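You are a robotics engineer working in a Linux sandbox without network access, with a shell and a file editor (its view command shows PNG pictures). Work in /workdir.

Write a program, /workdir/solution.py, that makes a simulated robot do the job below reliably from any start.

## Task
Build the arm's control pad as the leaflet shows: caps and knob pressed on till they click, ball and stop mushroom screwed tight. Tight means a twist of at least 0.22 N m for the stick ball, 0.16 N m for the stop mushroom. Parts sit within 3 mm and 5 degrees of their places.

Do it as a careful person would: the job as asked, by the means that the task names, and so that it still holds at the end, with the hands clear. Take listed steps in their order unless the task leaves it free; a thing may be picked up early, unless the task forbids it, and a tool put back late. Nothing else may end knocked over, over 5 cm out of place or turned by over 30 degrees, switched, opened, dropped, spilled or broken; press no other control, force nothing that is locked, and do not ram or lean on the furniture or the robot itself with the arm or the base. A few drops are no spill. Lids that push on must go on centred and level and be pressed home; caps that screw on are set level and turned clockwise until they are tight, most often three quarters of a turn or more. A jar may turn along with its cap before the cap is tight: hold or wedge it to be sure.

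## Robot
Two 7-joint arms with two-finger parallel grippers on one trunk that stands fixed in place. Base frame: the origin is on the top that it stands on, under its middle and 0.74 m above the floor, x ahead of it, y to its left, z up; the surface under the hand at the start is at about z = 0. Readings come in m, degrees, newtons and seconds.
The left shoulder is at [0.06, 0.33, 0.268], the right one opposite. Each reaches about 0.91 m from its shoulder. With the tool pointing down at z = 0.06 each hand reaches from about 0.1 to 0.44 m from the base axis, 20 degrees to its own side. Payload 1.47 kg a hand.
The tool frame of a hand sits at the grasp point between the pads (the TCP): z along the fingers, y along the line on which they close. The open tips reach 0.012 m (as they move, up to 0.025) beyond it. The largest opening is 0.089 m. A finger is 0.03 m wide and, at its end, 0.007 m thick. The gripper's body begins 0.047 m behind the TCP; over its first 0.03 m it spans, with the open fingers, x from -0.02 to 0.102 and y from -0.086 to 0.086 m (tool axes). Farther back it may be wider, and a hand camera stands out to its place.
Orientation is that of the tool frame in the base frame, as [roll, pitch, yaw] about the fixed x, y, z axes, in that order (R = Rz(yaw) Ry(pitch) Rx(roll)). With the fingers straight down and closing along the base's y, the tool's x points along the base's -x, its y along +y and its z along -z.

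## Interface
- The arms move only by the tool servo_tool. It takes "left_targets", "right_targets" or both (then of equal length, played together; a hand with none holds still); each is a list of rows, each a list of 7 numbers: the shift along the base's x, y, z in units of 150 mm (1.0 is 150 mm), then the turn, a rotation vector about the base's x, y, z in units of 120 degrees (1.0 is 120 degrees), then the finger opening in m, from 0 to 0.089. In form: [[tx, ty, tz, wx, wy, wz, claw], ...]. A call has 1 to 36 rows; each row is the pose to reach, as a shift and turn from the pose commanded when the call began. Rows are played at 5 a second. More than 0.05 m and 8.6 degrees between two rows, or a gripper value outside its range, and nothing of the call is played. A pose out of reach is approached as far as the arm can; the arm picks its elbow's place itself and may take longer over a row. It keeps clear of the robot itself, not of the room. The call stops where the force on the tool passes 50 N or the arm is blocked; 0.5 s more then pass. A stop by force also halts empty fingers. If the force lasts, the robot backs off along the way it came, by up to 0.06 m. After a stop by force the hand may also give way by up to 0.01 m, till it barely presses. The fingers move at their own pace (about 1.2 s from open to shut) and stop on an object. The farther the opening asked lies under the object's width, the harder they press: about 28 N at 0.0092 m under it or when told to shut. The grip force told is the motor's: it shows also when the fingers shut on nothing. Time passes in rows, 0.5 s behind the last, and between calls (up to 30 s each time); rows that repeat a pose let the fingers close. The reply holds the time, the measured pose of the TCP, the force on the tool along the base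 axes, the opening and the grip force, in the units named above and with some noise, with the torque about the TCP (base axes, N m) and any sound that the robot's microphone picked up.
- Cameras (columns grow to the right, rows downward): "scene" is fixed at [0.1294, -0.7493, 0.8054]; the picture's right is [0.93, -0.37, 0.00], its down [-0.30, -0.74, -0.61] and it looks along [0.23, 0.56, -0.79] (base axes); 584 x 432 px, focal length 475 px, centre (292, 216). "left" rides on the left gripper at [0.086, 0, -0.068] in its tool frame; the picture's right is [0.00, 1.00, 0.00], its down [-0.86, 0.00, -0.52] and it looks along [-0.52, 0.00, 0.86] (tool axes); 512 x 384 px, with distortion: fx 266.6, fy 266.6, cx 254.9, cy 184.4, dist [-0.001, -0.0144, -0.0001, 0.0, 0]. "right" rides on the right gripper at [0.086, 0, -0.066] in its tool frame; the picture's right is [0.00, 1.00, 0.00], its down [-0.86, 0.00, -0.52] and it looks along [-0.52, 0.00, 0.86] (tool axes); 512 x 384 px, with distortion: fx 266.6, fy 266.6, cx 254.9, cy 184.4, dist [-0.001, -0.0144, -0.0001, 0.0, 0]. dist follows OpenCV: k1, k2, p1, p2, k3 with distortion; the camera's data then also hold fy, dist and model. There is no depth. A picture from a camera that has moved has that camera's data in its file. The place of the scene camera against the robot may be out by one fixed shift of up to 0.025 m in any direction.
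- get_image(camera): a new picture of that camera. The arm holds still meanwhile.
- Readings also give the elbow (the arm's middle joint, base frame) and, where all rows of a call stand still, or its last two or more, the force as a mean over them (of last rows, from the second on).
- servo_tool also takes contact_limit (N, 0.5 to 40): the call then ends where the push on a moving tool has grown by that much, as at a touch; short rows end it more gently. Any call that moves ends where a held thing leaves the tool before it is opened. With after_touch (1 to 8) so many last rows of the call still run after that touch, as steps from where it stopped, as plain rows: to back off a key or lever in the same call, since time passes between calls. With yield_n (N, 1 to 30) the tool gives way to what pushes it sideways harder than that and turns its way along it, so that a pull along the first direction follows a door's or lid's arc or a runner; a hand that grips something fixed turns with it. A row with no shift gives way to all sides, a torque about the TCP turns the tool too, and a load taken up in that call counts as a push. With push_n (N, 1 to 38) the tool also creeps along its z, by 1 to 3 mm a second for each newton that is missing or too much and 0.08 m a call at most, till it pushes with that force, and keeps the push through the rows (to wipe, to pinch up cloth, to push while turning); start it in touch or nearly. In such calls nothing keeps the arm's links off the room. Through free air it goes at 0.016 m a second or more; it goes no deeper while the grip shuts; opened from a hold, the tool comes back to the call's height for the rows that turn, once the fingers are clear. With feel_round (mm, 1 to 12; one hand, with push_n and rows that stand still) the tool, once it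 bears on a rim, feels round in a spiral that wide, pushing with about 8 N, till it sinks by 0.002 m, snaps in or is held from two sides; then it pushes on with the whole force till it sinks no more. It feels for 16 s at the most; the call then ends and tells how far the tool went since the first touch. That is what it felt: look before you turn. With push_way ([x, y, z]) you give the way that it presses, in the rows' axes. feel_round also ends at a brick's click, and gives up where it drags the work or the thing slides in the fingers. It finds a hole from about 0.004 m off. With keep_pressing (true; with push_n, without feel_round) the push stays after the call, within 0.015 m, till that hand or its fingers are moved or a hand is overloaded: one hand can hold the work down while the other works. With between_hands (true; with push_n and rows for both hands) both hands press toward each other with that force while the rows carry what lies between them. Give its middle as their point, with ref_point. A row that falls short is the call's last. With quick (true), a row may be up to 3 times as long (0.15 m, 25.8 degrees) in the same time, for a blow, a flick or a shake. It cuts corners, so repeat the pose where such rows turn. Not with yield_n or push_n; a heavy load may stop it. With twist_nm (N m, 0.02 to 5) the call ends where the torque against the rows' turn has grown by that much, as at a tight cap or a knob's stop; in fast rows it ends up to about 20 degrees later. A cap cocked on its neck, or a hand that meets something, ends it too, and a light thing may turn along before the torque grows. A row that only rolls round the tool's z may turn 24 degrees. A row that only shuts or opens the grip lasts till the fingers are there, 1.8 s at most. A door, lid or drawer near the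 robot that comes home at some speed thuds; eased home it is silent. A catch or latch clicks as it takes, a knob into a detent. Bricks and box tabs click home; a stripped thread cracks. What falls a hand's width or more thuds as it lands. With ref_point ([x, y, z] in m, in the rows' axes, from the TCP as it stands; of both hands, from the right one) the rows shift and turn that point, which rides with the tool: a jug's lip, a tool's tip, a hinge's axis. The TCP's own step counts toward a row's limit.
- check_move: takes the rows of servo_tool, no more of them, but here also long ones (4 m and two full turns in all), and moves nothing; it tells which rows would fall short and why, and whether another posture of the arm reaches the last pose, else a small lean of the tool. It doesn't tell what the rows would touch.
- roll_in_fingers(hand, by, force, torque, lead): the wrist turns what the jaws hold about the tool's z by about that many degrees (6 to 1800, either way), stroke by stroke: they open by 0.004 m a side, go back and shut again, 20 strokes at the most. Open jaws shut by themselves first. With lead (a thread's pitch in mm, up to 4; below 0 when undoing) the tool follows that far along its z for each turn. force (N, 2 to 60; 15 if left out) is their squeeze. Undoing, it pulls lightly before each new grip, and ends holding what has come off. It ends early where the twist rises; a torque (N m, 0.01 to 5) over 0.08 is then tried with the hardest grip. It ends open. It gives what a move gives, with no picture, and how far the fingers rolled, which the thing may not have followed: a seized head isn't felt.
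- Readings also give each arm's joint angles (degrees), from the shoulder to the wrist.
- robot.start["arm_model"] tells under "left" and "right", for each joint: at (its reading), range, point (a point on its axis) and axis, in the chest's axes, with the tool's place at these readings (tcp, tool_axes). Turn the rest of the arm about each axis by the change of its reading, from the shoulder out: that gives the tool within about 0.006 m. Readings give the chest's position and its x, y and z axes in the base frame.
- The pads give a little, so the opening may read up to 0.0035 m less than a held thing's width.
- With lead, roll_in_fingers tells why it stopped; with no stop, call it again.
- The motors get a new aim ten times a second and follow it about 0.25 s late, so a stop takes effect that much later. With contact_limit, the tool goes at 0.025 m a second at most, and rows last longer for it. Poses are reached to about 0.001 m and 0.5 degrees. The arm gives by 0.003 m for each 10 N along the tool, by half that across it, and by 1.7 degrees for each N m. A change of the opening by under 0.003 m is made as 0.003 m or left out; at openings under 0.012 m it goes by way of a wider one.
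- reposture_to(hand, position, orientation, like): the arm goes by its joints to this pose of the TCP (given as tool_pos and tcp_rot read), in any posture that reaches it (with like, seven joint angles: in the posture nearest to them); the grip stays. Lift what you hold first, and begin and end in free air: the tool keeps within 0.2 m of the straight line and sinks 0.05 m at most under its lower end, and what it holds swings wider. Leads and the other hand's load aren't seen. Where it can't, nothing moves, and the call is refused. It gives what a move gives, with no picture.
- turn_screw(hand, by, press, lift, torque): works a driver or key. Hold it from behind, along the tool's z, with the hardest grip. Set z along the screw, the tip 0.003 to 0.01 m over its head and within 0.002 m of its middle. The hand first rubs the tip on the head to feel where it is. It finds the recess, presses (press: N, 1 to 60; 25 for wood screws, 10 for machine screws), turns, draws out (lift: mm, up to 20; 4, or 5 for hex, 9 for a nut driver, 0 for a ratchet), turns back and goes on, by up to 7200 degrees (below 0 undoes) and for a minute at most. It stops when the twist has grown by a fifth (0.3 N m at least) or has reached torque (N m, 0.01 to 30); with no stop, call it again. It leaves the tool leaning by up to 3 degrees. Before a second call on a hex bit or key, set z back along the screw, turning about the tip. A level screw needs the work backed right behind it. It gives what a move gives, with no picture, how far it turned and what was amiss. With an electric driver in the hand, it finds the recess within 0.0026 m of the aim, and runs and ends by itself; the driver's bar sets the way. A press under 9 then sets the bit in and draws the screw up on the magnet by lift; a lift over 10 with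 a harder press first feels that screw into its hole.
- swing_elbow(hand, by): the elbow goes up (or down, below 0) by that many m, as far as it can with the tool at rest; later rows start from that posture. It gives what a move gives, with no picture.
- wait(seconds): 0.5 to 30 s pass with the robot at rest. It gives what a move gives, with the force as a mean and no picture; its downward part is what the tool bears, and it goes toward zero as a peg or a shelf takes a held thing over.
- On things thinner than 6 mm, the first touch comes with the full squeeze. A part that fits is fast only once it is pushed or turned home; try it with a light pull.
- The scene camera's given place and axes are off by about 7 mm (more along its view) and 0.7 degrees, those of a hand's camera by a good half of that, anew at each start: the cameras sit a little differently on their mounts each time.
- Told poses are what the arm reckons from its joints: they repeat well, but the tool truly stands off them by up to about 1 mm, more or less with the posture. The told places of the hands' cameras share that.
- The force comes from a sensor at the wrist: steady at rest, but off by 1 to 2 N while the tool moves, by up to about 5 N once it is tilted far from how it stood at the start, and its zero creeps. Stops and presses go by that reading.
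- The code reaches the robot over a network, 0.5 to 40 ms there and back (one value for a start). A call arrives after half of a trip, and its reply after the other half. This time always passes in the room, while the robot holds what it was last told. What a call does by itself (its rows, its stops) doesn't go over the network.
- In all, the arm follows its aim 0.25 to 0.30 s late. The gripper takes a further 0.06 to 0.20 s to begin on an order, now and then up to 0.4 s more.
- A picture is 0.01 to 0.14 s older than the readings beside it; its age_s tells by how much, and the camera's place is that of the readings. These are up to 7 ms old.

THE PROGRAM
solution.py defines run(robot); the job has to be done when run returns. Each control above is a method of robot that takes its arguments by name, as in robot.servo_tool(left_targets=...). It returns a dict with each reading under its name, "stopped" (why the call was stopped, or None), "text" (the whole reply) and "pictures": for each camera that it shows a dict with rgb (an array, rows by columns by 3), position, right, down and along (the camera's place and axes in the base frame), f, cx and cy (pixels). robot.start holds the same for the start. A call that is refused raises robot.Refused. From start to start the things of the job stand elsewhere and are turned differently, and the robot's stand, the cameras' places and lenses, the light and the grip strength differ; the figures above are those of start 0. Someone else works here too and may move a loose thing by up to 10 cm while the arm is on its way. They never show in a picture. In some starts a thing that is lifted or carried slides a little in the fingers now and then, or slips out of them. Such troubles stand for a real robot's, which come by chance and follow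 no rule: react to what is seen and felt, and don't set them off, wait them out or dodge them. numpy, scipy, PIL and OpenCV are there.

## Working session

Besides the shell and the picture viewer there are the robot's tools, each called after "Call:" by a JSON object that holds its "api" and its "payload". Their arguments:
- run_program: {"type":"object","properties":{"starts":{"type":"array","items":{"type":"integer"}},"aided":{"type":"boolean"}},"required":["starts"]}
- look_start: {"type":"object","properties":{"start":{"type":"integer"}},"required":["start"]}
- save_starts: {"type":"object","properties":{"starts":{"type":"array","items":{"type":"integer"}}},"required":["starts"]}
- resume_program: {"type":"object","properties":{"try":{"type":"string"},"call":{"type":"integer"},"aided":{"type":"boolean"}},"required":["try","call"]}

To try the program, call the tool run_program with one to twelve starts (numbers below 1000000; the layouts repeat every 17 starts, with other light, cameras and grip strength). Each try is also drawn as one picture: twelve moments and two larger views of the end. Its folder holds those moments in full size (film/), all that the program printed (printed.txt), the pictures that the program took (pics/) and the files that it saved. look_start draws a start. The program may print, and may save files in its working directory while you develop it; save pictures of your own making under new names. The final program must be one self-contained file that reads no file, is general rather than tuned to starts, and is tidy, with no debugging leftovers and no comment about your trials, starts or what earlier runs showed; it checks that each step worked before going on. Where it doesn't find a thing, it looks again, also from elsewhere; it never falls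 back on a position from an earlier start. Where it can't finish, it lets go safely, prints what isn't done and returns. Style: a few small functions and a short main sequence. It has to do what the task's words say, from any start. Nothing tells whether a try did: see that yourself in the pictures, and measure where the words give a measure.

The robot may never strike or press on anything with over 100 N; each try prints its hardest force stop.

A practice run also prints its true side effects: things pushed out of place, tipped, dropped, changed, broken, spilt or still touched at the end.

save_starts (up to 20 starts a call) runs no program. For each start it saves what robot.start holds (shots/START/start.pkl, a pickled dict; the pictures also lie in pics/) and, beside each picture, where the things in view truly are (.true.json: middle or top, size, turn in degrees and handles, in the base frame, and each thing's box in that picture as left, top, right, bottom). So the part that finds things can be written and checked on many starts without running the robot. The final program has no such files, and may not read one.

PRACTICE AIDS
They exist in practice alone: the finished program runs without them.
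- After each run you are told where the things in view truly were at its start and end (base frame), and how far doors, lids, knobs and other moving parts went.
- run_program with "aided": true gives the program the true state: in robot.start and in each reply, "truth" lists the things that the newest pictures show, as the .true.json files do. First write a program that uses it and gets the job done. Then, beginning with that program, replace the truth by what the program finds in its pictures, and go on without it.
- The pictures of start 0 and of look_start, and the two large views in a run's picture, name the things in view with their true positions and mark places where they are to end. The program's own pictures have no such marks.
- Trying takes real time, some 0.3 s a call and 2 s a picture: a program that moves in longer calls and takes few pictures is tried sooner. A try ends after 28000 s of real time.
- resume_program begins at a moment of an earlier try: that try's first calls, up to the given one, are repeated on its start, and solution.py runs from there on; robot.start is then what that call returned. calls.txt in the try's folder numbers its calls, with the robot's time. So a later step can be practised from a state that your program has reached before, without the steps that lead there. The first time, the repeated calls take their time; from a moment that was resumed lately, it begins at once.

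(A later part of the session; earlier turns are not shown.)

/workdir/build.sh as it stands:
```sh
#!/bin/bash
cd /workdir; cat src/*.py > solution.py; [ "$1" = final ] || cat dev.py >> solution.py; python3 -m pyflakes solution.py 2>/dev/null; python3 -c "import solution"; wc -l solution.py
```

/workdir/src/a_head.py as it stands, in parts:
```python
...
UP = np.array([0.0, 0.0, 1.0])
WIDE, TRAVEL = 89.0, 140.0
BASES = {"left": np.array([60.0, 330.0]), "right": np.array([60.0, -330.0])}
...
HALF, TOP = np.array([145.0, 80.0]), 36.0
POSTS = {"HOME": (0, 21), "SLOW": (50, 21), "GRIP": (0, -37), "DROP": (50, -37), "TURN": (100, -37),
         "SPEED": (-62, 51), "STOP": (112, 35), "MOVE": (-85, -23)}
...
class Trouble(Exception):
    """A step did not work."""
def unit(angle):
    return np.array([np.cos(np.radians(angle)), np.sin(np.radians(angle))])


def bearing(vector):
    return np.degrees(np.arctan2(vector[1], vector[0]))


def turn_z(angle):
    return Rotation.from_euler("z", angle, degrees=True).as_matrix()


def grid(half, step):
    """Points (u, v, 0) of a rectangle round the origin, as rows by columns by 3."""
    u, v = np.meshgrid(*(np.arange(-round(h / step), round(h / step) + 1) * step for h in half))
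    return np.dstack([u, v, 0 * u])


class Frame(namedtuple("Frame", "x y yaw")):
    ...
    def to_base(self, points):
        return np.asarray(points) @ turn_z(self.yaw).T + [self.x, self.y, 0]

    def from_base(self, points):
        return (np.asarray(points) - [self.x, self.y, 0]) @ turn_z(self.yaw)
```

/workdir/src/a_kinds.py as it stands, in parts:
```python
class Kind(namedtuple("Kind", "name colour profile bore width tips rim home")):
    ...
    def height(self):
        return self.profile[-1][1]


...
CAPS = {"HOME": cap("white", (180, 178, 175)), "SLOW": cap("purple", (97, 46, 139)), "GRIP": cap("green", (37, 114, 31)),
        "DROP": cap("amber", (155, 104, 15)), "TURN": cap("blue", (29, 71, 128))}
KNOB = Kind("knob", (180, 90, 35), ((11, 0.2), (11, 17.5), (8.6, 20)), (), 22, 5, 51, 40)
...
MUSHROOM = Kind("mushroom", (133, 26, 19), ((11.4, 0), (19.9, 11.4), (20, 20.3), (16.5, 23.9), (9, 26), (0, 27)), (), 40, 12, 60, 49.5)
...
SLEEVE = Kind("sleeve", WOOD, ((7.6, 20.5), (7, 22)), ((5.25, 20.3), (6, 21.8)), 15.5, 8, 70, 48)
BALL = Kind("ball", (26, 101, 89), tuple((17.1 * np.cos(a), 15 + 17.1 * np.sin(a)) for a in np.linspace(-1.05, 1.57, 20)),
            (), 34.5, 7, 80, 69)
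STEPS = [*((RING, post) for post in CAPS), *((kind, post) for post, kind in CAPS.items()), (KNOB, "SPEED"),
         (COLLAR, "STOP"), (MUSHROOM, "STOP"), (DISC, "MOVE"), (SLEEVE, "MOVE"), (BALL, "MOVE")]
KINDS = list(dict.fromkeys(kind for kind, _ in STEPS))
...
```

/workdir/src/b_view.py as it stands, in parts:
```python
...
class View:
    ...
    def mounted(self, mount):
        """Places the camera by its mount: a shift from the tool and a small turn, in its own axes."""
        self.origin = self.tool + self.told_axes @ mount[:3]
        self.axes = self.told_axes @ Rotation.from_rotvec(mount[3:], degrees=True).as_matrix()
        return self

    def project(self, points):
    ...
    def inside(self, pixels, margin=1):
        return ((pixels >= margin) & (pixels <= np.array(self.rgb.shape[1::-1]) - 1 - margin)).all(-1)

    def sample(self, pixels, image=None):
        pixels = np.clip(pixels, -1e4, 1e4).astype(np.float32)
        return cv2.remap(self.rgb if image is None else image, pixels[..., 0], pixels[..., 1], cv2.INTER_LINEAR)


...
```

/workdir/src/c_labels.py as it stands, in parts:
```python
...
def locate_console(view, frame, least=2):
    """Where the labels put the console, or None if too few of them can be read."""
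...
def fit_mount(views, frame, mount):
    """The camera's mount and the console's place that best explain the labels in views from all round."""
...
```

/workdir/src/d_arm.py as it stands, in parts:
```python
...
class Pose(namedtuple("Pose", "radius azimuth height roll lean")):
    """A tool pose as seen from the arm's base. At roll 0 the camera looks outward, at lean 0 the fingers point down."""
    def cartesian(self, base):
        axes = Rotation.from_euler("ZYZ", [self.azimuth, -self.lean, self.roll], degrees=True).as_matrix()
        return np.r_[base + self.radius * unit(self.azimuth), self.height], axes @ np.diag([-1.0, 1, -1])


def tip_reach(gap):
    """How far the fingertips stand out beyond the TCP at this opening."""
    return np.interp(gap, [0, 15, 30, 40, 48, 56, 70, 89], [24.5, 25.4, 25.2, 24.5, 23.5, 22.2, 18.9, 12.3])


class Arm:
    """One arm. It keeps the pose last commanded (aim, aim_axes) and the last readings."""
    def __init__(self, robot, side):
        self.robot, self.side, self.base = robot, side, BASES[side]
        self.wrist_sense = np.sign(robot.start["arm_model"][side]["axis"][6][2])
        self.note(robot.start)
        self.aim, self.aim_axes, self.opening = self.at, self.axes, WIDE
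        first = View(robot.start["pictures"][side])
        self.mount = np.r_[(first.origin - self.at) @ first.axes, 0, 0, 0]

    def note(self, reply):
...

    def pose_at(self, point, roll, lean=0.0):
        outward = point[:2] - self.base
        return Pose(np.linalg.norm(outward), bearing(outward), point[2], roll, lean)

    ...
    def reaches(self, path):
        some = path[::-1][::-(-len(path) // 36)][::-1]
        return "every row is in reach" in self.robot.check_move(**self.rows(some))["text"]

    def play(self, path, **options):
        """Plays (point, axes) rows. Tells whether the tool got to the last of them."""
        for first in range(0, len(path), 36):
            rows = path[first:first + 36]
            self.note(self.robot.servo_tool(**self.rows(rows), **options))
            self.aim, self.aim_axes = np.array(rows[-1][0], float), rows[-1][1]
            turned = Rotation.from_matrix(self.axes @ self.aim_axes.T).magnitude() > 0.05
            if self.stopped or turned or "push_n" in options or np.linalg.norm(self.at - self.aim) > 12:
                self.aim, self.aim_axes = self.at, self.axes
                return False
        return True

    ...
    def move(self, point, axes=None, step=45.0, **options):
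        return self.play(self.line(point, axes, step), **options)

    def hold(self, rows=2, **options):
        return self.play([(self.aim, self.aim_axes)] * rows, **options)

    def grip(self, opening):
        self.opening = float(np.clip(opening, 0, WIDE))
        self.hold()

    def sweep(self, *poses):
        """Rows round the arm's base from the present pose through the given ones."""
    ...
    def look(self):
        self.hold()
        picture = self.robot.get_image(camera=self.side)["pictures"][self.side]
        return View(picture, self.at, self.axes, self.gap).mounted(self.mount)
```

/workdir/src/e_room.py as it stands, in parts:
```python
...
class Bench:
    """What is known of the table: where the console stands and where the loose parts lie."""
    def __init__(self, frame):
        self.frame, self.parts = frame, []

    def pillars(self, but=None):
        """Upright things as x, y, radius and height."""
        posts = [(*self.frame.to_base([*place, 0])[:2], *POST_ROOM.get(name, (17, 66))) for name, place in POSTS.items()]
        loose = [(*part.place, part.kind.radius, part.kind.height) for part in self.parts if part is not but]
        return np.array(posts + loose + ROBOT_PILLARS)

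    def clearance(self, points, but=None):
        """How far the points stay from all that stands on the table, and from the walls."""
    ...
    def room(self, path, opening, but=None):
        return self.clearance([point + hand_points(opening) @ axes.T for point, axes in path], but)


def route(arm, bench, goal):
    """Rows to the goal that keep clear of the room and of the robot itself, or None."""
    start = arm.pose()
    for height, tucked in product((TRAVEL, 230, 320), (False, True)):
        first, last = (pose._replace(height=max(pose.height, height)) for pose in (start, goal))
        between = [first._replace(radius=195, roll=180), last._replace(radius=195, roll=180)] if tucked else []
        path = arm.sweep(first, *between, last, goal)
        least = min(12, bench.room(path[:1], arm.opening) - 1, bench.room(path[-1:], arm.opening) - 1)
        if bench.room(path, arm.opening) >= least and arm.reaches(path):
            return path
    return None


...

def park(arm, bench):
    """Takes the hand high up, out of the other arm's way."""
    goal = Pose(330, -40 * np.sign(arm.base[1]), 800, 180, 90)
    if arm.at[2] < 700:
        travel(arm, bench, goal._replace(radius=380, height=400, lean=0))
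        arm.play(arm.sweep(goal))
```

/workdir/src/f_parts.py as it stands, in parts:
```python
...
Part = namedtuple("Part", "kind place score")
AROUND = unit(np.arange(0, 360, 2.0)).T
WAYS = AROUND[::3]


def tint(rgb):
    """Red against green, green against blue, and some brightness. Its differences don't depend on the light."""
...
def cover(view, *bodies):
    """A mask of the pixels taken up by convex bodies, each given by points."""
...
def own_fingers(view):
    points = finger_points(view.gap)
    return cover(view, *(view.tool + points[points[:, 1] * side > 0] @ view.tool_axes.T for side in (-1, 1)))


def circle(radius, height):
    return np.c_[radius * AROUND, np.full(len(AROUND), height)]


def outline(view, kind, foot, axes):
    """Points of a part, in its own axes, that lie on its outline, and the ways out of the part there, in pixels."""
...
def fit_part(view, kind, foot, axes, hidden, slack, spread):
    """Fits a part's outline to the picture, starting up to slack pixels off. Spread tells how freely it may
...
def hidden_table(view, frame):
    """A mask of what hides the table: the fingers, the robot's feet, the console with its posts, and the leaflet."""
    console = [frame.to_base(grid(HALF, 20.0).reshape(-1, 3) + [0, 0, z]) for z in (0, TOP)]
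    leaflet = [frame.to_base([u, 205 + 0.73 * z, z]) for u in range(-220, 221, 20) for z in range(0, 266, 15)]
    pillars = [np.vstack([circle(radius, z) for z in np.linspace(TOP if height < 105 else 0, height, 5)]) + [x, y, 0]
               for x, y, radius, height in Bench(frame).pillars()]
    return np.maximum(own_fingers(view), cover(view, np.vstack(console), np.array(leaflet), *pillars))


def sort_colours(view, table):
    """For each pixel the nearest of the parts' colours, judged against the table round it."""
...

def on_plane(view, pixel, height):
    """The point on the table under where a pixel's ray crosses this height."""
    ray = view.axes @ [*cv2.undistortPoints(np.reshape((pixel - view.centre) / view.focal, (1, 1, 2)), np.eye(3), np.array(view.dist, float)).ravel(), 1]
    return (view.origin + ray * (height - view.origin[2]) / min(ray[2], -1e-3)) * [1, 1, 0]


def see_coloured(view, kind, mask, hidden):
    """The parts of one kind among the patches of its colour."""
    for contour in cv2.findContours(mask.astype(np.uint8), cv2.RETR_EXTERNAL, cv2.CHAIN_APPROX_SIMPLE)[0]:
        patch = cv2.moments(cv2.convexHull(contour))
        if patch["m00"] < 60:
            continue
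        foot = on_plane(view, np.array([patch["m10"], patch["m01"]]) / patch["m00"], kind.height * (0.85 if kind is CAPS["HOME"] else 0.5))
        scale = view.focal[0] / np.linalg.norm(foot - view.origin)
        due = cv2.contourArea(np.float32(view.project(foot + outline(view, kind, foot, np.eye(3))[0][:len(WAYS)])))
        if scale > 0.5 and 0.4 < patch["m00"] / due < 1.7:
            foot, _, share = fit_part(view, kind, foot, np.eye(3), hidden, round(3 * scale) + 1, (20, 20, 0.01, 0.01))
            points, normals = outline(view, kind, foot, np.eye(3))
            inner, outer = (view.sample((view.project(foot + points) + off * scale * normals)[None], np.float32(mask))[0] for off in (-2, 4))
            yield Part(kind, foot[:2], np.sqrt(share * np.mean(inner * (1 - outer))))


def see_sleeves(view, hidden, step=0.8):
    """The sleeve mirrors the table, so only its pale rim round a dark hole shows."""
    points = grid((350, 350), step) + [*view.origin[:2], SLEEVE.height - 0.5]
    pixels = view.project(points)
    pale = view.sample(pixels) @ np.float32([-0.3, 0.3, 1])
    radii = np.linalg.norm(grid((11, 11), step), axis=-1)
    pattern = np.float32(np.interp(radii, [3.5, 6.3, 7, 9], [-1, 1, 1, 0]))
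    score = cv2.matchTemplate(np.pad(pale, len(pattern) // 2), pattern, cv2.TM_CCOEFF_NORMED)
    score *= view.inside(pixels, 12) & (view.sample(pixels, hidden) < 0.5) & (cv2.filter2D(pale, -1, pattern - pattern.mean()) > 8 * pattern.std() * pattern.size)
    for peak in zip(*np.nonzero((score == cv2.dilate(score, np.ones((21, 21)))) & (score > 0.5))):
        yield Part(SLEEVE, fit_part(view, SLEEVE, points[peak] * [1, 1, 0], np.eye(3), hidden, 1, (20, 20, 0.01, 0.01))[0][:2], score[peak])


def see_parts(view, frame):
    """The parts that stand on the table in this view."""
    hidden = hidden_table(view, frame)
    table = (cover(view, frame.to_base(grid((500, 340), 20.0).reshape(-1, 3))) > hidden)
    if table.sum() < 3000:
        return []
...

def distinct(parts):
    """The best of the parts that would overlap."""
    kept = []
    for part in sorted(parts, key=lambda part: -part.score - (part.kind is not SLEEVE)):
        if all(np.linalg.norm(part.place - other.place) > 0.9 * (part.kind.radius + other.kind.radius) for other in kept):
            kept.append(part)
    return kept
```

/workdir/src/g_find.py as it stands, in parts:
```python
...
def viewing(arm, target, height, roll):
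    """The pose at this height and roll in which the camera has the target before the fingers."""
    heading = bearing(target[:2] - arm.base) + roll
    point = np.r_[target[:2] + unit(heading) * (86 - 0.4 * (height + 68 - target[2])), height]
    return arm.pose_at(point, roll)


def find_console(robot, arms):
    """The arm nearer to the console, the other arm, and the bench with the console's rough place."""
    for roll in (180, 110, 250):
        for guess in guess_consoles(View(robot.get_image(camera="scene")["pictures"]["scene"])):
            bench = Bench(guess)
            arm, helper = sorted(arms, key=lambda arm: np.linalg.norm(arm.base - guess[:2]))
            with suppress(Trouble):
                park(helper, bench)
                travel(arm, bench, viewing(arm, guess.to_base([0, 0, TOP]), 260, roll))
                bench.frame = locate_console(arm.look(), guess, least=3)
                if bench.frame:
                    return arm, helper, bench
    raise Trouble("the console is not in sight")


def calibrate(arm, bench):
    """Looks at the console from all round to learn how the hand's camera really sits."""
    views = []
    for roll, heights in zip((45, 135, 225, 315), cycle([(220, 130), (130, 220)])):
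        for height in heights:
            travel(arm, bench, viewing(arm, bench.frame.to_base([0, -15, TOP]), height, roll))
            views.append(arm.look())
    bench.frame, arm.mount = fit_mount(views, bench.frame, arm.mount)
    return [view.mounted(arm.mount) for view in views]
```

View /workdir/tmp/a.png

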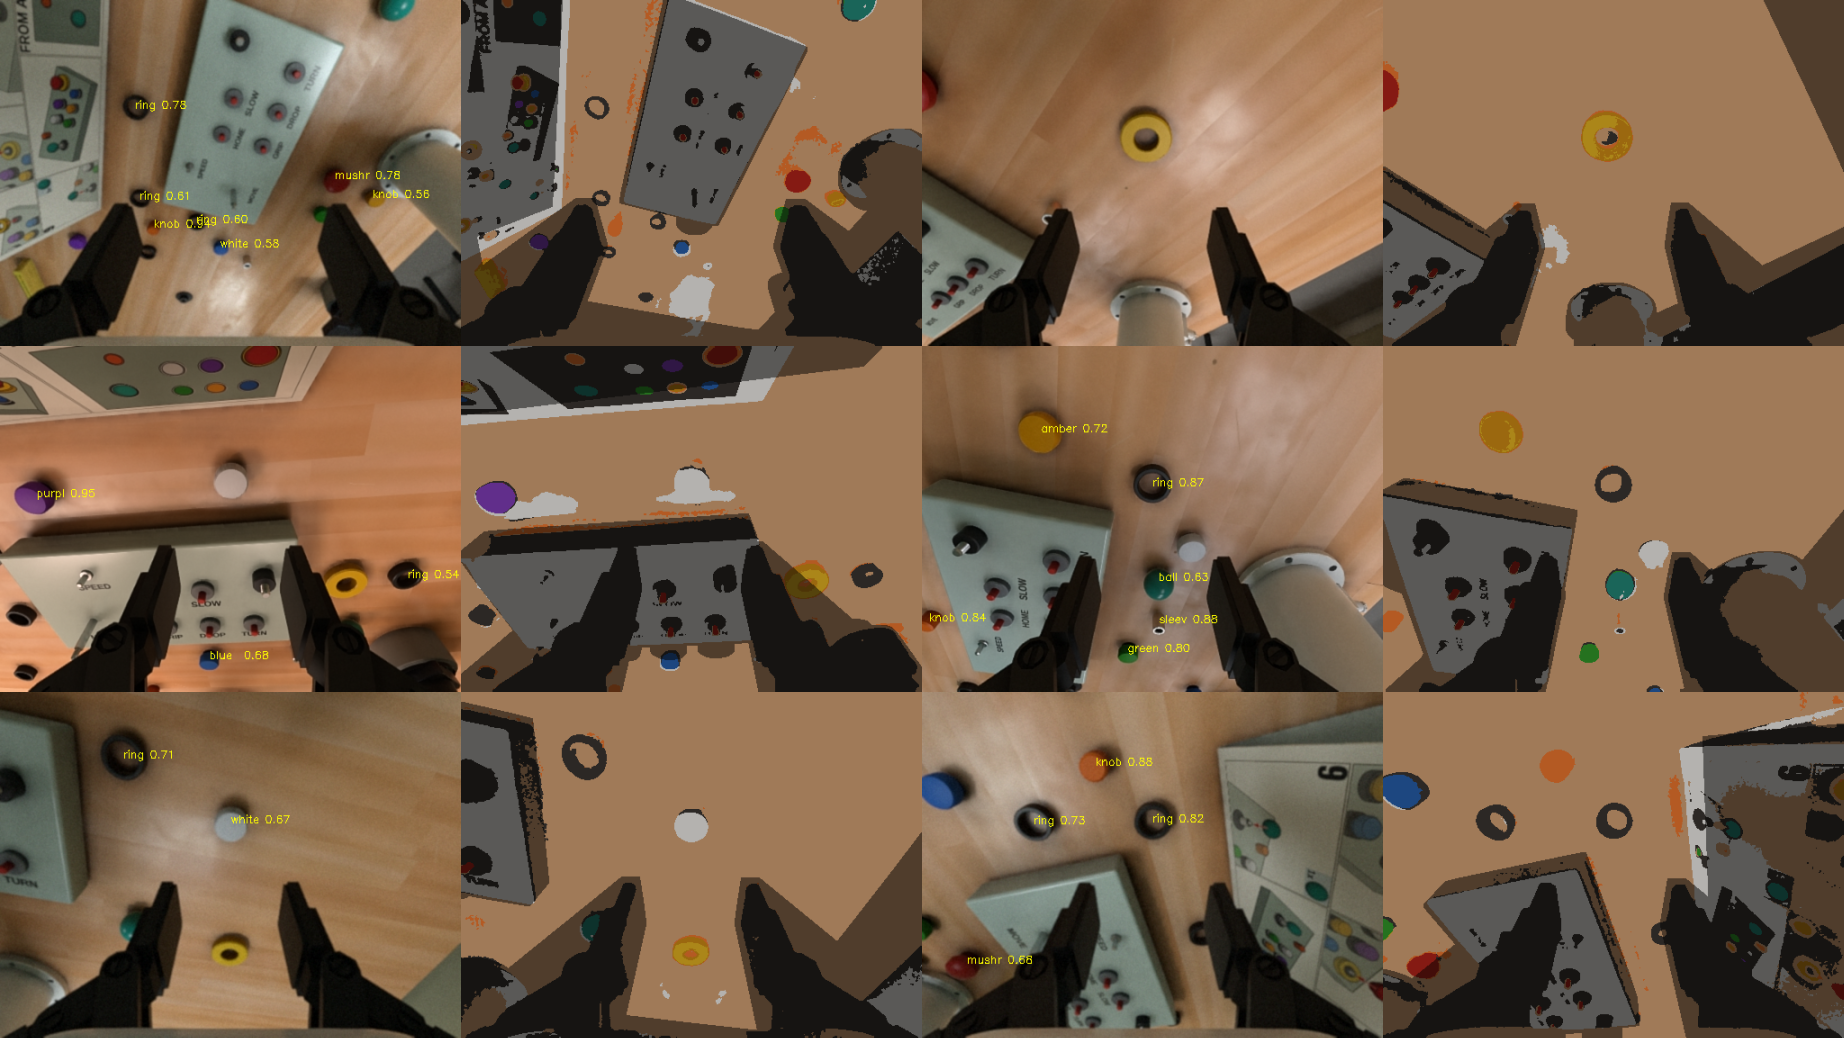

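```bash
cd /workdir && python3 - <<'E'
s=open('src/f_parts.py').read()
a=s.index("def on_plane"); b=s.index("def distinct")
s=s[:a]+'''def on_plane(view, pixel, height):
    """The point on the table under where a pixel's ray crosses this height."""
    bent = np.reshape((pixel - view.centre) / view.focal, (1, 1, 2))
    ray = view.axes @ [*cv2.undistortPoints(bent, np.eye(3), np.array(view.dist, float)).ravel(), 1]
    return (view.origin + ray * (height - view.origin[2]) / min(ray[2], -1e-3)) * [1, 1, 0]


def coloured_patches(view, kind, mask):
    """Where parts of this kind would stand to make the patches of a mask."""
    for contour in cv2.findContours(np.uint8(mask), cv2.RETR_EXTERNAL, cv2.CHAIN_APPROX_SIMPLE)[0]:
        patch = cv2.moments(cv2.convexHull(contour))
        if patch["m00"] > 60:
            foot = on_plane(view, np.array([patch["m10"], patch["m01"]]) / patch["m00"], kind.height / 2)
            rim = view.project(foot + outline(view, kind, foot, np.eye(3))[0][:len(WAYS)])
            if 0.5 < patch["m00"] / (cv2.contourArea(np.float32(rim)) + 1) < 1.7:
                yield foot


def pale_tops(view, kind, step=0.8):
    """Where the top of the white cap or of the sleeve shows. The sides of these look like the table."""
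    radii, shades = PALE_TOPS[kind]
    points = grid((350, 350), step) + [*view.origin[:2], kind.height - 1]
    pixels = view.project(points)
    pale = view.sample(pixels) @ np.float32([-0.3, 0.3, 1])
    pattern = np.float32(np.interp(np.linalg.norm(grid([radii[-1] + 2] * 2, step), axis=-1), radii, shades))
    score = cv2.matchTemplate(np.pad(pale, len(pattern) // 2), pattern, cv2.TM_CCOEFF_NORMED)
    strong = cv2.filter2D(pale, -1, pattern - pattern.mean()) > 8 * pattern.std() * pattern.size
    peaks = (score == cv2.dilate(score, np.ones((21, 21)))) & (score > 0.55) & strong & view.inside(pixels)
    return zip(points[peaks] * [1, 1, 0], score[peaks])


def see_kind(view, kind, colours, hidden):
    """The parts of one kind in a view, each with a score."""
    mask = np.isin(colours, [COLOURS.index(colour) for colour in (WARM if kind.colour in WARM else [kind.colour])])
    spots = pale_tops(view, kind) if kind in PALE_TOPS else ((foot, 0) for foot in coloured_patches(view, kind, mask > hidden))
    for foot, score in spots:
        scale = view.focal[0] / np.linalg.norm(foot - view.origin)
        if scale < 0.55 or not in_sight(view, kind, foot, hidden):
            continue
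        foot, _, share = fit_part(view, kind, foot, np.eye(3), hidden, 1 if score else round(3 * scale) + 1, (20, 20, 0.01, 0.01))
        points, normals = outline(view, kind, foot, np.eye(3))
        inner, outer = (view.sample((view.project(foot + points) + off * scale * normals)[None], np.float32(mask)) for off in (-2, 4))
        top = view.sample(view.project(foot + circle(0.75 * kind.radius, kind.height - 2))[None], np.float32(colours == COLOURS.index(kind.colour)))
        if kind is SLEEVE:
            yield Part(kind, foot[:2], score)
        elif top.mean() > (0.8 if score else 0.15):
            yield Part(kind, foot[:2], np.sqrt(share * (score or np.mean(inner * (1 - outer)))))


def in_sight(view, kind, foot, hidden):
    pixels = view.project(foot + circle(kind.radius, kind.height))
    return view.inside(pixels, 3).all() and view.sample(pixels[None], hidden).mean() < 0.1


def see_parts(view, frame):
    """The parts that stand on the table in this view."""
    hidden = hidden_table(view, frame)
    if hidden.mean() > 0.97:
        return []
    colours = sort_colours(view, hidden < 0.5)
    return distinct(part for kind in KINDS for part in see_kind(view, kind, colours, hidden) if part.score > 0.5)


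'''+s[b:]
s=s.replace("    return np.maximum(own_fingers(view), cover(view, np.vstack(console), np.array(leaflet), *pillars))",
"""    beyond = 1 - cover(view, frame.to_base(grid((560, 360), 20.0).reshape(-1, 3)))
    return np.max([beyond, own_fingers(view), cover(view, np.vstack(console), np.array(leaflet), *pillars)], axis=0)""")
s=s.replace("WAYS = AROUND[::3]\n","WAYS = AROUND[::3]\nWARM = [KNOB.colour, COLLAR.colour, CAPS[\"DROP\"].colour]\nPALE_TOPS = {SLEEVE: ((3.5, 6.3, 7, 9), (-1, 1, 1, 0)), CAPS[\"HOME\"]: ((12.5, 15.5), (1, 0))}\n")
s=s.replace("205 + 0.73 * z, z]) for u in range(-220, 221, 20)","200 + 0.73 * z, z]) for u in range(-230, 231, 20)")
open('src/f_parts.py','w').write(s)
E
python3 tmp/t9.py > tmp/t9.txt; grep -v 'FP\|MISS' tmp/t9.txt; grep -c FP tmp/t9.txt; grep MISS tmp/t9.txt | awk '{print $4}' | sort | uniq -c
```

```text
025_start0 s/view 1.61 []
027_start5 s/view 1.38 []
027_start16 s/view 1.17 []
029_start2 s/view 1.12 []
029_start3 s/view 1.2 []
029_start4 s/view 1.03 []
029_start6 s/view 1.21 []
029_start7 s/view 1.04 []
029_start12 s/view 1.3 []
ring 197 score [0.5  0.56 0.67 0.74] err [1.03 2.44 4.33]
blue cap 53 score [0.51 0.54 0.68 0.82] err [1.09 2.31 2.62]
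dust disc 32 score [0.51 0.53 0.61 0.87] err [1.39 2.77 2.99]
sleeve 49 score [0.6  0.66 0.73 0.82] err [1.39 3.07 4.08]
white cap 59 score [0.74 0.75 0.82 0.86] err [1.18 2.21 2.67]
mushroom 40 score [0.65 0.74 0.78 0.86] err [1.43 2.24 2.36]
amber cap 32 score [0.81 0.83 0.87 0.91] err [1.44 2.99 3.56]
purple cap 42 score [0.71 0.79 0.89 0.94] err [1.09 2.36 2.63]
green cap 67 score [0.65 0.72 0.89 0.92] err [0.99 2.3  3.06]
collar 33 score [0.56 0.71 0.78 0.86] err [1.61 3.43 4.04]
ball 41 score [0.52 0.54 0.66 0.71] err [0.9  2.12 2.58]
knob 16 score [0.82 0.89 0.97 0.99] err [0.7  1.23 1.31]
2
      4 ball
      2 cap
      3 collar
      1 disc
      5 mushroom
      1 ring
```

View /workdir/tmp/a.png

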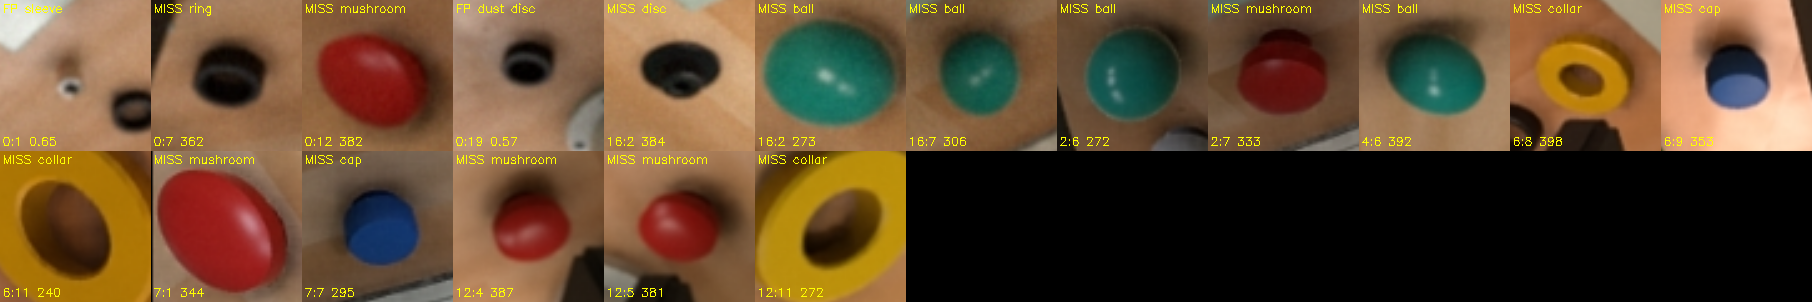

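```bash
cd /workdir && python3 - <<'E'
s=open('src/f_parts.py').read()
s=s.replace("np.linspace(TOP if height < 105 else 0, height, 5)","np.linspace(0, height, 5)")
s=s.replace('''def see_parts(view, frame):
    """The parts that stand on the table in this view."""
    hidden = hidden_table(view, frame)
    if hidden.mean() > 0.97:
        return []
    colours = sort_colours(view, hidden < 0.5)
    return distinct(part for kind in KINDS for part in see_kind(view, kind, colours, hidden) if part.score > 0.5)
''','''def see_parts(view, bench):
    """The parts that stand on the table in this view. The bench remembers them, and where the view has looked."""
    hidden = hidden_table(view, bench.frame)
    if hidden.mean() > 0.97:
        return []
    colours = sort_colours(view, hidden < 0.5)
    seen = distinct(part for kind in KINDS for part in see_kind(view, kind, colours, hidden) if part.score > 0.5)
    bench.parts = distinct([part._replace(score=part.score * 200 / np.linalg.norm([*part.place, 0] - view.origin)) for part in seen]
                           + [part._replace(score=0.9 * part.score) for part in bench.parts])
    bench.unseen = [spot for spot in bench.unseen if np.linalg.norm(spot - view.origin) > 380 or not in_sight(view, MUSHROOM, spot, hidden)]
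    return seen
''')
s=s.replace("key=lambda part: -part.score - (part.kind is not SLEEVE)","key=lambda part: -part.score * (0.6 if part.kind is SLEEVE else 1)")
open('src/f_parts.py','w').write(s)
s=open('src/e_room.py').read()
s=s.replace('''        self.frame, self.parts = frame, []
''','''        self.frame, self.parts, self.unseen = frame, [], []

    def spots(self, room):
        """Points on the table round the console, nearest first, that have this much room."""
        points = self.frame.to_base(grid((480, 330), 30.0).reshape(-1, 3))
        return sorted((point for point in points if self.clearance(point) >= room), key=lambda point: np.linalg.norm(point[:2] - self.frame[:2]))

    def forget(self, part):
        self.parts = [other for other in self.parts if np.linalg.norm(other.place - part.place) > 12]
''')
s=s.replace("for part in self.parts if part is not but]","for part in self.parts\n                 if but is None or np.linalg.norm(part.place - but) > 12]")
a=s.index("def route"); b=s.index("def park")
s=s[:a]+'''def route(arm, bench, goal, *further):
    """Rows to the goal that keep clear of the room and of the robot itself, or None.
    The further poses have to be in reach from there."""
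    start = arm.pose()
    for height, tucked in product((TRAVEL, 230, 320), (False, True)):
        first, last = (pose._replace(height=max(pose.height, height)) for pose in (start, goal))
        between = [first._replace(radius=195, roll=180), last._replace(radius=195, roll=180)] if tucked else []
        path = arm.sweep(first, *between, last, goal)
        least = min(12, bench.room(path[:1], arm.opening) - 1, bench.room(path[-1:], arm.opening) - 1)
        if bench.room(path, arm.opening) >= least and arm.reaches(arm.sweep(first, *between, last, goal, *further)):
            return path
    return None


def travel(arm, bench, goal, *further):
    """Goes to the goal if there is a way, and tells whether there is."""
    path = route(arm, bench, goal, *further)
    if path and not arm.play(path):
        raise Trouble(f"the {arm.side} arm was stopped on its way ({arm.stopped})")
    return bool(path)


'''+'''def park(arm, bench):
    """Takes the hand high up, out of the other arm's way."""
    goal = Pose(330, -40 * np.sign(arm.base[1]), 800, 180, 90)
    if arm.at[2] < 700 and not (travel(arm, bench, goal._replace(radius=380, height=400, lean=0)) and arm.play(arm.sweep(goal))):
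        raise Trouble(f"the {arm.side} arm cannot make way")
'''
open('src/e_room.py','w').write(s)
s=open('src/d_arm.py').read()
s=s.replace("                self.aim, self.aim_axes = self.at, self.axes\n                return False","                self.sync()\n                return False")
s=s.replace('''    def pose_at(self''','''    def sync(self):
        """Counts further moves from where the tool reads."""
        self.aim, self.aim_axes = self.at, self.axes

    def pose_at(self''')
s=s.replace('''    def hold(self''','''    def shift(self, way, step=45.0, **options):
        return self.move(self.aim + way, step=step, **options)

    def hold(self''')
s=s.replace("        self.hold()\n        picture","        self.hold()\n        self.sync()\n        picture")
s=s.replace("self.aim, self.aim_axes, self.opening = self.at, self.axes, WIDE","self.sync()\n        self.opening, self.held, self.calibrated = WIDE, None, False")
open('src/d_arm.py','w').write(s)
s=open('src/g_find.py').read()
s=s.replace('''                travel(arm, bench, viewing(arm, guess.to_base([0, 0, TOP]), 260, roll))
                bench.frame = locate_console(arm.look(), guess, least=3)
                if bench.frame:
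                    return arm, helper, bench
''','''                if travel(arm, bench, viewing(arm, guess.to_base([0, 0, TOP]), 260, roll)):
                    bench.frame = locate_console(arm.look(), guess, least=3)
                    if bench.frame:
                        return arm, helper, bench
''')
a=s.index("def calibrate")
s=s[:a]+'''def calibrate(arm, bench):
    """Looks at the console from all round to learn how the hand's camera really sits."""
    views = []
    for roll, heights in zip((45, 135, 225, 315), cycle([(220, 130), (130, 220)])):
        for height in heights:
            if travel(arm, bench, viewing(arm, bench.frame.to_base([0, -15, TOP]), height, roll)):
                views.append(arm.look())
    bench.frame, arm.mount = fit_mount(views, bench.frame, arm.mount)
    bench.unseen = bench.spots(15)
    for view in views:
        see_parts(view.mounted(arm.mount), bench)


def search(arms, bench, kind):
    """A part of this kind that was seen, looking where no picture has shown the table yet if there is none."""
    for arm, other in (arms, arms[::-1]) * 2:
        tried = []
        while not (parts := [part for part in bench.parts if part.kind is kind]):
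            spots = [spot for spot in bench.unseen if np.linalg.norm(spot[:2] - arm.base) < 700
                     and all(np.linalg.norm(spot - done) > 80 for done in tried)]
            if not spots:
                break
            tried.append(spots[0])
            park(other, bench)
            arm.opening = WIDE
            goals = (viewing(arm, spots[0], 220, roll) for roll in (180, 100, 260))
            if any(travel(arm, bench, goal._replace(radius=np.clip(goal.radius, 195, 620))) for goal in goals):
                see_parts(arm.look(), bench)
        if parts:
            return min(parts, key=lambda part: abs(np.linalg.norm(part.place - arms[0].base) - 380))
        if arm is arms[1]:
            bench.unseen = bench.spots(15)
    raise Trouble(f"no {kind.name} is in sight")
'''
open('src/g_find.py','w').write(s)
E
cat > src/h_pick.py <<'E'


# ---------------------------------------------------------------- taking a part

Grip = namedtuple("Grip", "roll lean shift spare")
Held = namedtuple("Held", "kind grip foot axes gap")
LEANS = ((0, 0, 175), (10, 0, 130), (15, 0, 105), (20, 0, 80), (20, 7, 0), (25, 7, 0))


def grip_pose(arm, kind, place, grip):
    pose = arm.pose_at(np.r_[place, 0], grip.roll, -grip.lean)
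    cos, sin = unit(grip.lean)
    reach = tip_reach(kind.width)
    return pose._replace(radius=pose.radius + reach * sin + grip.shift, height=max(kind.tips, 2 + 15 * sin) + reach * cos)


def backed(pose, height=TRAVEL):
    """The pose drawn back along the fingers to this height."""
    return pose._replace(radius=pose.radius + (pose.height - height) * np.tan(np.radians(pose.lean)), height=height)


def grip_room(arm, bench, kind, place, grip):
    pose = grip_pose(arm, kind, place, grip)
    path = [backed(pose, pose.height + rise).cartesian(arm.base) for rise in (0, 10, 20, 40)]
    return min(bench.room(path, kind.width + spare, place) for spare in (0, grip.spare))


def grips(arm, bench, part):
    """Ways to take a part, the best first. Close to the arm's base the fingers have to lean toward it."""
    def merit(grip):
        return min(grip_room(arm, bench, part.kind, part.place, grip), 12) + 0.3 * grip.spare - 0.02 * abs(grip.roll - 180)

    radius = np.linalg.norm(part.place - arm.base)
    for lean, shift, least in LEANS:
        if least <= radius < (720 if lean == 0 else 200):
            rolls = range(30, 331, 10) if lean == 0 else range(160, 201, 5)
            options, given = [Grip(roll, lean, shift, spare) for roll in rolls for spare in (22, 16, 10)], []
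            for grip in sorted(options, key=merit, reverse=True):
                if all(abs(grip.roll - roll) > 45 for roll in given) and grip_room(arm, bench, part.kind, part.place, grip) > 1.5:
                    given.append(grip.roll)
                    yield grip


def hover(arm, bench, part):
    """Goes over a part with open fingers. Gives the grip that it is ready for, or None if the arm has none."""
    for grip in grips(arm, bench, part):
        pose = grip_pose(arm, part.kind, part.place, grip)
        arm.opening = part.kind.width + grip.spare
        if travel(arm, bench, backed(pose), pose):
            return grip
    return None


def seen_again(arm, bench, part, grip):
    """The part as the camera shows it now, provided that the grip still suits it."""
    bench.forget(part)
    for seen in see_parts(arm.look(), bench):
        if (seen.kind is part.kind and np.linalg.norm(seen.place - part.place) < 10
                and grip_room(arm, bench, seen.kind, seen.place, grip) > 1):
            return seen
    raise Trouble(f"the {part.kind.name} or a neighbour is not where it was seen")


def take(arm, bench, part, grip):
    """Grips the part from the hovering pose, notes how it sits in the fingers, and lifts it."""
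    kind = part.kind
    for rise in (36, 0):
        part = seen_again(arm, bench, part, grip)
        pose = grip_pose(arm, kind, part.place, grip)
        if not arm.move(*backed(pose, pose.height + rise).cartesian(arm.base), **({} if rise else {"step": 4, "contact_limit": 5})):
            raise Trouble(f"the fingers met something beside the {kind.name}")
    arm.grip(kind.width - 15)
    view = arm.look()
    foot, _, share = fit_part(view, kind, np.r_[part.place, 0], np.eye(3), own_fingers(view), 8, (5, 5, 0.01, 0.01))
    if abs(arm.gap - kind.width) > 3.5 or share < 0.4:
        arm.grip(kind.width + grip.spare)
        raise Trouble(f"the fingers did not shut on the {kind.name}")
    bench.forget(part)
    arm.held = Held(kind, grip, (foot - arm.at) @ arm.axes, arm.axes.T, arm.gap)
    if not arm.move(*backed(pose).cartesian(arm.base)):
        raise Trouble(f"the {kind.name} could not be lifted ({arm.stopped})")


def set_down(arm, bench, near):
    """Stands the held part on a free spot in easy reach of the arm whose base is given."""
    kind, grip = arm.held[:2]
    spots = [spot[:2] for spot in bench.spots(75) if all(220 < np.linalg.norm(spot[:2] - base) < 620 for base in (near, arm.base))
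             and bench.frame.from_base(spot)[1] > -240]
    for spot in sorted(spots, key=lambda spot: np.linalg.norm(spot - arm.at[:2]) + np.linalg.norm(spot - bench.frame[:2]))[:40:3]:
        pose = grip_pose(arm, kind, spot, grip)
        if grip_room(arm, bench, kind, spot, grip) > 15 and travel(arm, bench, backed(pose), pose):
            arm.move(*backed(pose, pose.height + 15).cartesian(arm.base))
            arm.shift(-20 * UP, step=1.0, contact_limit=2.5)
            let_go(arm, 16)
            bench.parts.append(Part(kind, spot, 0.5))
            arm.move(*backed(pose).cartesian(arm.base))
            return
    raise Trouble(f"there is no free spot for the {kind.name}")


def let_go(arm, spare):
    arm.grip(arm.held.kind.width + spare)
    arm.held = None


def fetch(arms, bench, kind):
    """Takes a part of this kind with the fingers straight down, bringing it to a better spot first if need be."""
    while True:
        part = search(arms, bench, kind)
        for arm, other in (arms, arms[::-1]):
            park(other, bench)
            if grip := hover(arm, bench, part):
                break
        else:
            bench.forget(part)
            raise Trouble(f"the {kind.name} is out of reach")
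        take(arm, bench, part, grip)
        if arm is arms[0] and grip.lean == 0:
            return
        set_down(arm, bench, arms[0].base)
E
cat > src/i_place.py <<'E'


# ---------------------------------------------------------------- fitting a part

OFFSETS = [(0, 0), *((x * side, y * side) for x, y in ((0.7, 0), (0.35, 0.6), (-0.35, 0.6), (1.4, 0), (1.05, 0.6), (-1.05, 0.6),
                                                       (0, 1.2), (2.1, 0)) for side in (1, -1))]


def post_point(bench, post, height):
    return bench.frame.to_base([*POSTS[post], height])


def foot_of(arm):
    return arm.at + arm.axes @ arm.held.foot


def go_over(arm, bench, post):
    """Carries the part over its post, with the camera toward the labels, and finds the console anew."""
    for _ in range(3):
        point = post_point(bench, post, TRAVEL)
        heading = bench.frame.yaw + (0 if POSTS[post][0] >= 0 else 180)
        rolls = [(heading + turn - bearing(point[:2] - arm.base)) % 360 for turn in (0, 180)]
        goals = [arm.pose_at(point, roll) for roll in rolls if 20 < roll < 340]
        if not any(travel(arm, bench, goal, goal._replace(height=62)) for goal in goals):
            break
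        view = arm.look()
        bench.frame = locate_console(view, bench.frame) or bench.frame
        if np.linalg.norm(post_point(bench, post, TRAVEL) - point) < 10:
            return view
    raise Trouble(f"the hand does not get over the {post} post")


def check_hold(arm, view):
    kind, _, foot, axes, gap = arm.held
    due = view.tool + view.tool_axes @ foot
    foot, _, share = fit_part(view, kind, due, view.tool_axes @ axes, own_fingers(view), 8, (5, 5, 0.01, 0.01))
    if abs(arm.gap - gap) > 1.5 or share < 0.4 or np.linalg.norm(foot - due) > 0.7:
        raise Trouble(f"the {kind.name} has moved in the fingers")


def steer(arm, point, **options):
    """Moves the part's underside from where it reads to the point."""
    return arm.shift(point - foot_of(arm), **options)


def slip_on(arm, bench, post):
    """Lowers the part onto its post. Where it meets the rim, it lifts and tries a little to the side."""
    kind = arm.held.kind
    for offset in OFFSETS:
        rim = post_point(bench, post, kind.rim) + arm.axes @ [*offset, 0]
        for rise in (12, 6, 2) if offset == (0, 0) else (3, 1.5):
            steer(arm, rim + rise * UP)
            arm.hold()
        if steer(arm, rim - 3 * UP, step=0.3, contact_limit=1.5):
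            arm.shift((kind.home - 1 - foot_of(arm)[2]) * UP, step=1.0, contact_limit=3)
            return
    raise Trouble(f"the {kind.name} does not go onto the {post} post")


def press(arm):
    """Pushes the part home till it clicks."""
    for force in (12, 20, 28):
        arm.hold(8, push_n=force)
        if "snap" in arm.text or "click" in arm.text:
            arm.hold(2, push_n=2)
            return
    raise Trouble(f"the {arm.held.kind.name} does not click")


def screw(arm, bench, post):
    """Turns the part down its thread and tightens it by a measured twist."""
    kind = arm.held.kind
    pitch, tight = THREADS[kind]
    upright = arm.pose_at(arm.at, 180).cartesian(arm.base)[1]
    for _ in range(4):
        arm.note(arm.robot.roll_in_fingers(hand=arm.side, by=1440, force=15, torque=0.12, lead=pitch))
        rose = "twist" in arm.text
        arm.sync()
        arm.opening = kind.width + 12
        arm.move(post_point(bench, post, arm.at[2]), upright)
        if rose and tighten(arm, tight):
            return
    raise Trouble(f"the {kind.name} does not get tight")


def tighten(arm, tight):
    arm.hold(3)
    rest = arm.torque[2]
    arm.grip(arm.held.kind.width - 15)
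    for _ in range(30):
        arm.move(arm.aim, turn_z(-3) @ arm.aim_axes)
        arm.hold(3)
        if arm.torque[2] - rest >= tight:
            break
    twist = arm.torque[2] - rest
    arm.grip(arm.held.kind.width + 12)
    return twist >= tight


def check_seat(arm, bench, kind, post):
    view = arm.look()
    bench.frame = locate_console(view, bench.frame) or bench.frame
    due = post_point(bench, post, kind.home)
    foot, _, share = fit_part(view, kind, due, np.eye(3), own_fingers(view), 6, (5, 5, 0.01, 0.01))
    return share > 0.4 and np.linalg.norm(foot - due) < 1.5


def mount_part(arm, bench, post):
    kind = arm.held.kind
    check_hold(arm, go_over(arm, bench, post))
    slip_on(arm, bench, post)
    if kind in THREADS:
        screw(arm, bench, post)
    elif kind is KNOB or kind in CAPS.values():
        press(arm)
    let_go(arm, 10)
    arm.move(np.r_[arm.aim[:2], TRAVEL])
    check_seat(arm, bench, kind, post)
E
cat >> src/a_kinds.py <<'E'
THREADS = {MUSHROOM: (1.25, 0.24), BALL: (1.0, 0.31)}
E
cat > src/z_main.py <<'E'


# ---------------------------------------------------------------- the job

def recover(arm, bench, near):
    """Lifts the hand clear and stands what it still holds on the table."""
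    arm.sync()
    if arm.held and arm.gap < arm.held.kind.width - 8:
        arm.held, bench.unseen = None, bench.spots(15)
    if arm.at[2] < TRAVEL - 5:
        arm.move(*backed(arm.pose()).cartesian(arm.base))
    if arm.held:
        set_down(arm, bench, near)


def do_step(arms, bench, kind, post):
    for _ in range(6):
        try:
            fetch(arms, bench, kind)
            return mount_part(arms[0], bench, post)
        except Trouble as trouble:
            print(f"{kind.name} for {post}: {trouble}")
            for arm in arms:
                recover(arm, bench, arms[0].base)
    raise Trouble(f"the {kind.name} is not on the {post} post")


def run(robot):
    *arms, bench = find_console(robot, [Arm(robot, side) for side in BASES])
    calibrate(arms[0], bench)
    for kind, post in STEPS:
        do_step(arms, bench, kind, post)
    print("The control pad is built.")
E
cat > dev.py <<'E'


# ======== dev wrapper
import pickle as _pk, traceback as _tb, time as _time
np.set_printoptions(suppress=True, precision=2, linewidth=170)
_run, _look, _note, LOG, STATE, TRACE = run, Arm.look, Arm.note, [], {}, []
TIMES = {}
def _stack(skip=2):
    return "/".join([f.name for f in _tb.extract_stack()[:-skip] if f.name not in ("run", "<module>", "g", "play", "move", "<genexpr>", "do_step", "_lk", "_fp", "_ds", "main")][-3:])
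def T(*a): TRACE.append(" ".join(str(x) for x in a))
def print(*a):
    import builtins; builtins.print(STATE.get("n"), *a); T("PRINT", *a)
class _Spy:
    def __init__(s, robot): s.r = robot; s.n = 0
    def __getattr__(s, k):
        f = getattr(s.r, k)
        if k in ("start", "Refused"): return f
        def g(**kw):
            t0 = _time.time(); r = f(**kw); TIMES[k] = TIMES.get(k, 0) + np.array([1, _time.time() - t0]); s.n += 1; STATE["last"] = r; STATE["n"] = s.n
            if k == "check_move":
                if "every row is in reach" not in r["text"]: T(s.n, "?", _stack(1), r["text"].split("(", 1)[-1][:50])
            elif k != "get_image":
                side = kw.get("hand") or ("left" if "left_targets" in kw else "right"); a = STATE.get(side); b = STATE.get("bench")
                R = Rotation.from_euler("xyz", r[side + "_tcp_rot"], degrees=True).as_matrix(); p = np.array(r[side + "_tool_pos"]) * 1000
                if a and a.held: p = p + R @ a.held.foot
                if b and b.frame: p = b.frame.from_base(p)
                heard = [x for x in r["text"].split("\n") if "heard" in x or "leant" in x or "left the" in x]
                T(s.n, f"{r['time_s']:.0f}", side[0], _stack(1), "F" if a and a.held else "T", p.round(1), "f", (np.array(r[side + "_wrist_force"]) @ R * [1, 1, -1]).round(1), "tz", round(r[side + "_ft_torque"][2], 2),
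                  "g", round(r[side + "_finger_gap"] * 1000, 1), "tilt", round(np.degrees(np.arccos(min(1, -R[2, 2]))), 1), *[f"{x[:7]}={y}" for x, y in kw.items() if "targets" not in x], (r["stopped"] or "")[:60], *heard,
                  r["text"].split("\n")[0][:300] if k == "roll_in_fingers" else "")
                if any(w in r["text"] for w in ("leant", "thud", "crack", "left the tool")): print(">", k, heard, r["stopped"])
            return r
        return g
def _lk(self):
    v = _look(self); r = STATE["last"]
    p = dict(r["pictures"][self.side]); p["rgb"] = cv2.imencode(".png", p["rgb"])[1]
    LOG.append(dict(picture=p, tool=v.tool, tool_axes=v.tool_axes, gap=v.gap, truth=r.get("truth"), side=self.side, call=STATE["n"], tag=_stack(),
                    extra=dict(frame=tuple(STATE["bench"].frame or ()), step=STATE.get("step"), held=self.held and (self.held.kind.name, self.held.foot, self.held.axes))))
    T(STATE["n"], "LOOK", len(LOG) - 1, LOG[-1]["tag"])
    return v
Arm.look = _lk
_binit, _ainit, _fit, _step = Bench.__init__, Arm.__init__, fit_part, do_step
def _bi(self, *a):
    _binit(self, *a)
    if "find_console" in _stack(1): STATE["bench"] = self
def _ai(self, *a): _ainit(self, *a); STATE[self.side] = self
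def _fp(view, kind, foot, *a):
    out = _fit(view, kind, foot, *a)
    if "see_kind" not in _stack(1): T("   FIT", _stack(1), kind.name, "shift(tool)", ((out[0] - foot) @ view.tool_axes).round(2), "in tool", ((out[0] - view.tool) @ view.tool_axes).round(2), "tilt", round(np.degrees(np.arccos(min(1, out[1][2, 2]))), 1), "share", round(out[2], 2))
    return out
def _ds(arms, bench, kind, post):
    STATE["step"] = (kind.name, post); T("==== STEP", kind.name, post, np.array(bench.frame)); return _step(arms, bench, kind, post)
Bench.__init__, Arm.__init__, fit_part, do_step = _bi, _ai, _fp, _ds
def run(robot):
    t0 = _time.time()
    try: _run(_Spy(robot))
    except Exception: print(_tb.format_exc()[-700:])
    _pk.dump(dict(views=LOG, frame=tuple(STATE["bench"].frame or ()), mounts={s: STATE[s].mount for s in BASES if s in STATE}), open("log.pkl", "wb"))
    open("trace.txt", "w").write("\n".join(TRACE) + "\n")
    print("pictures", len(LOG), "real", round(_time.time() - t0), "sim", round(STATE["last"].get("time_s", 0)))
E
./build.sh; grep -h -i "heard" runs/01[23]_start1/printed.txt | head -5; grep -h -i "rose" runs/0*/printed.txt | head -3
```

```text
1049 solution.py
    > heard: snap
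roll 311.8 p [0.3014, 0.0888, 0.0859] [178.3, 0.4, -99.6] F [0.4, -0.2, 0.4] T [0.03, 0.07, 0.0] gap 0.0581 0.0 | the twist at the wrist rose to the torque asked for
    > stopped: the twist at the wrist rose to the torque asked for
roll 471.6 p [0.3972, 0.2709, 0.1038] [178.9, -1.5, -98.9] F [0.1, -0.2, 0.2] T [0.02, 0.01, 0.0] gap 0.0504 0.1 | the twist at the wrist rose to the torque asked for
```

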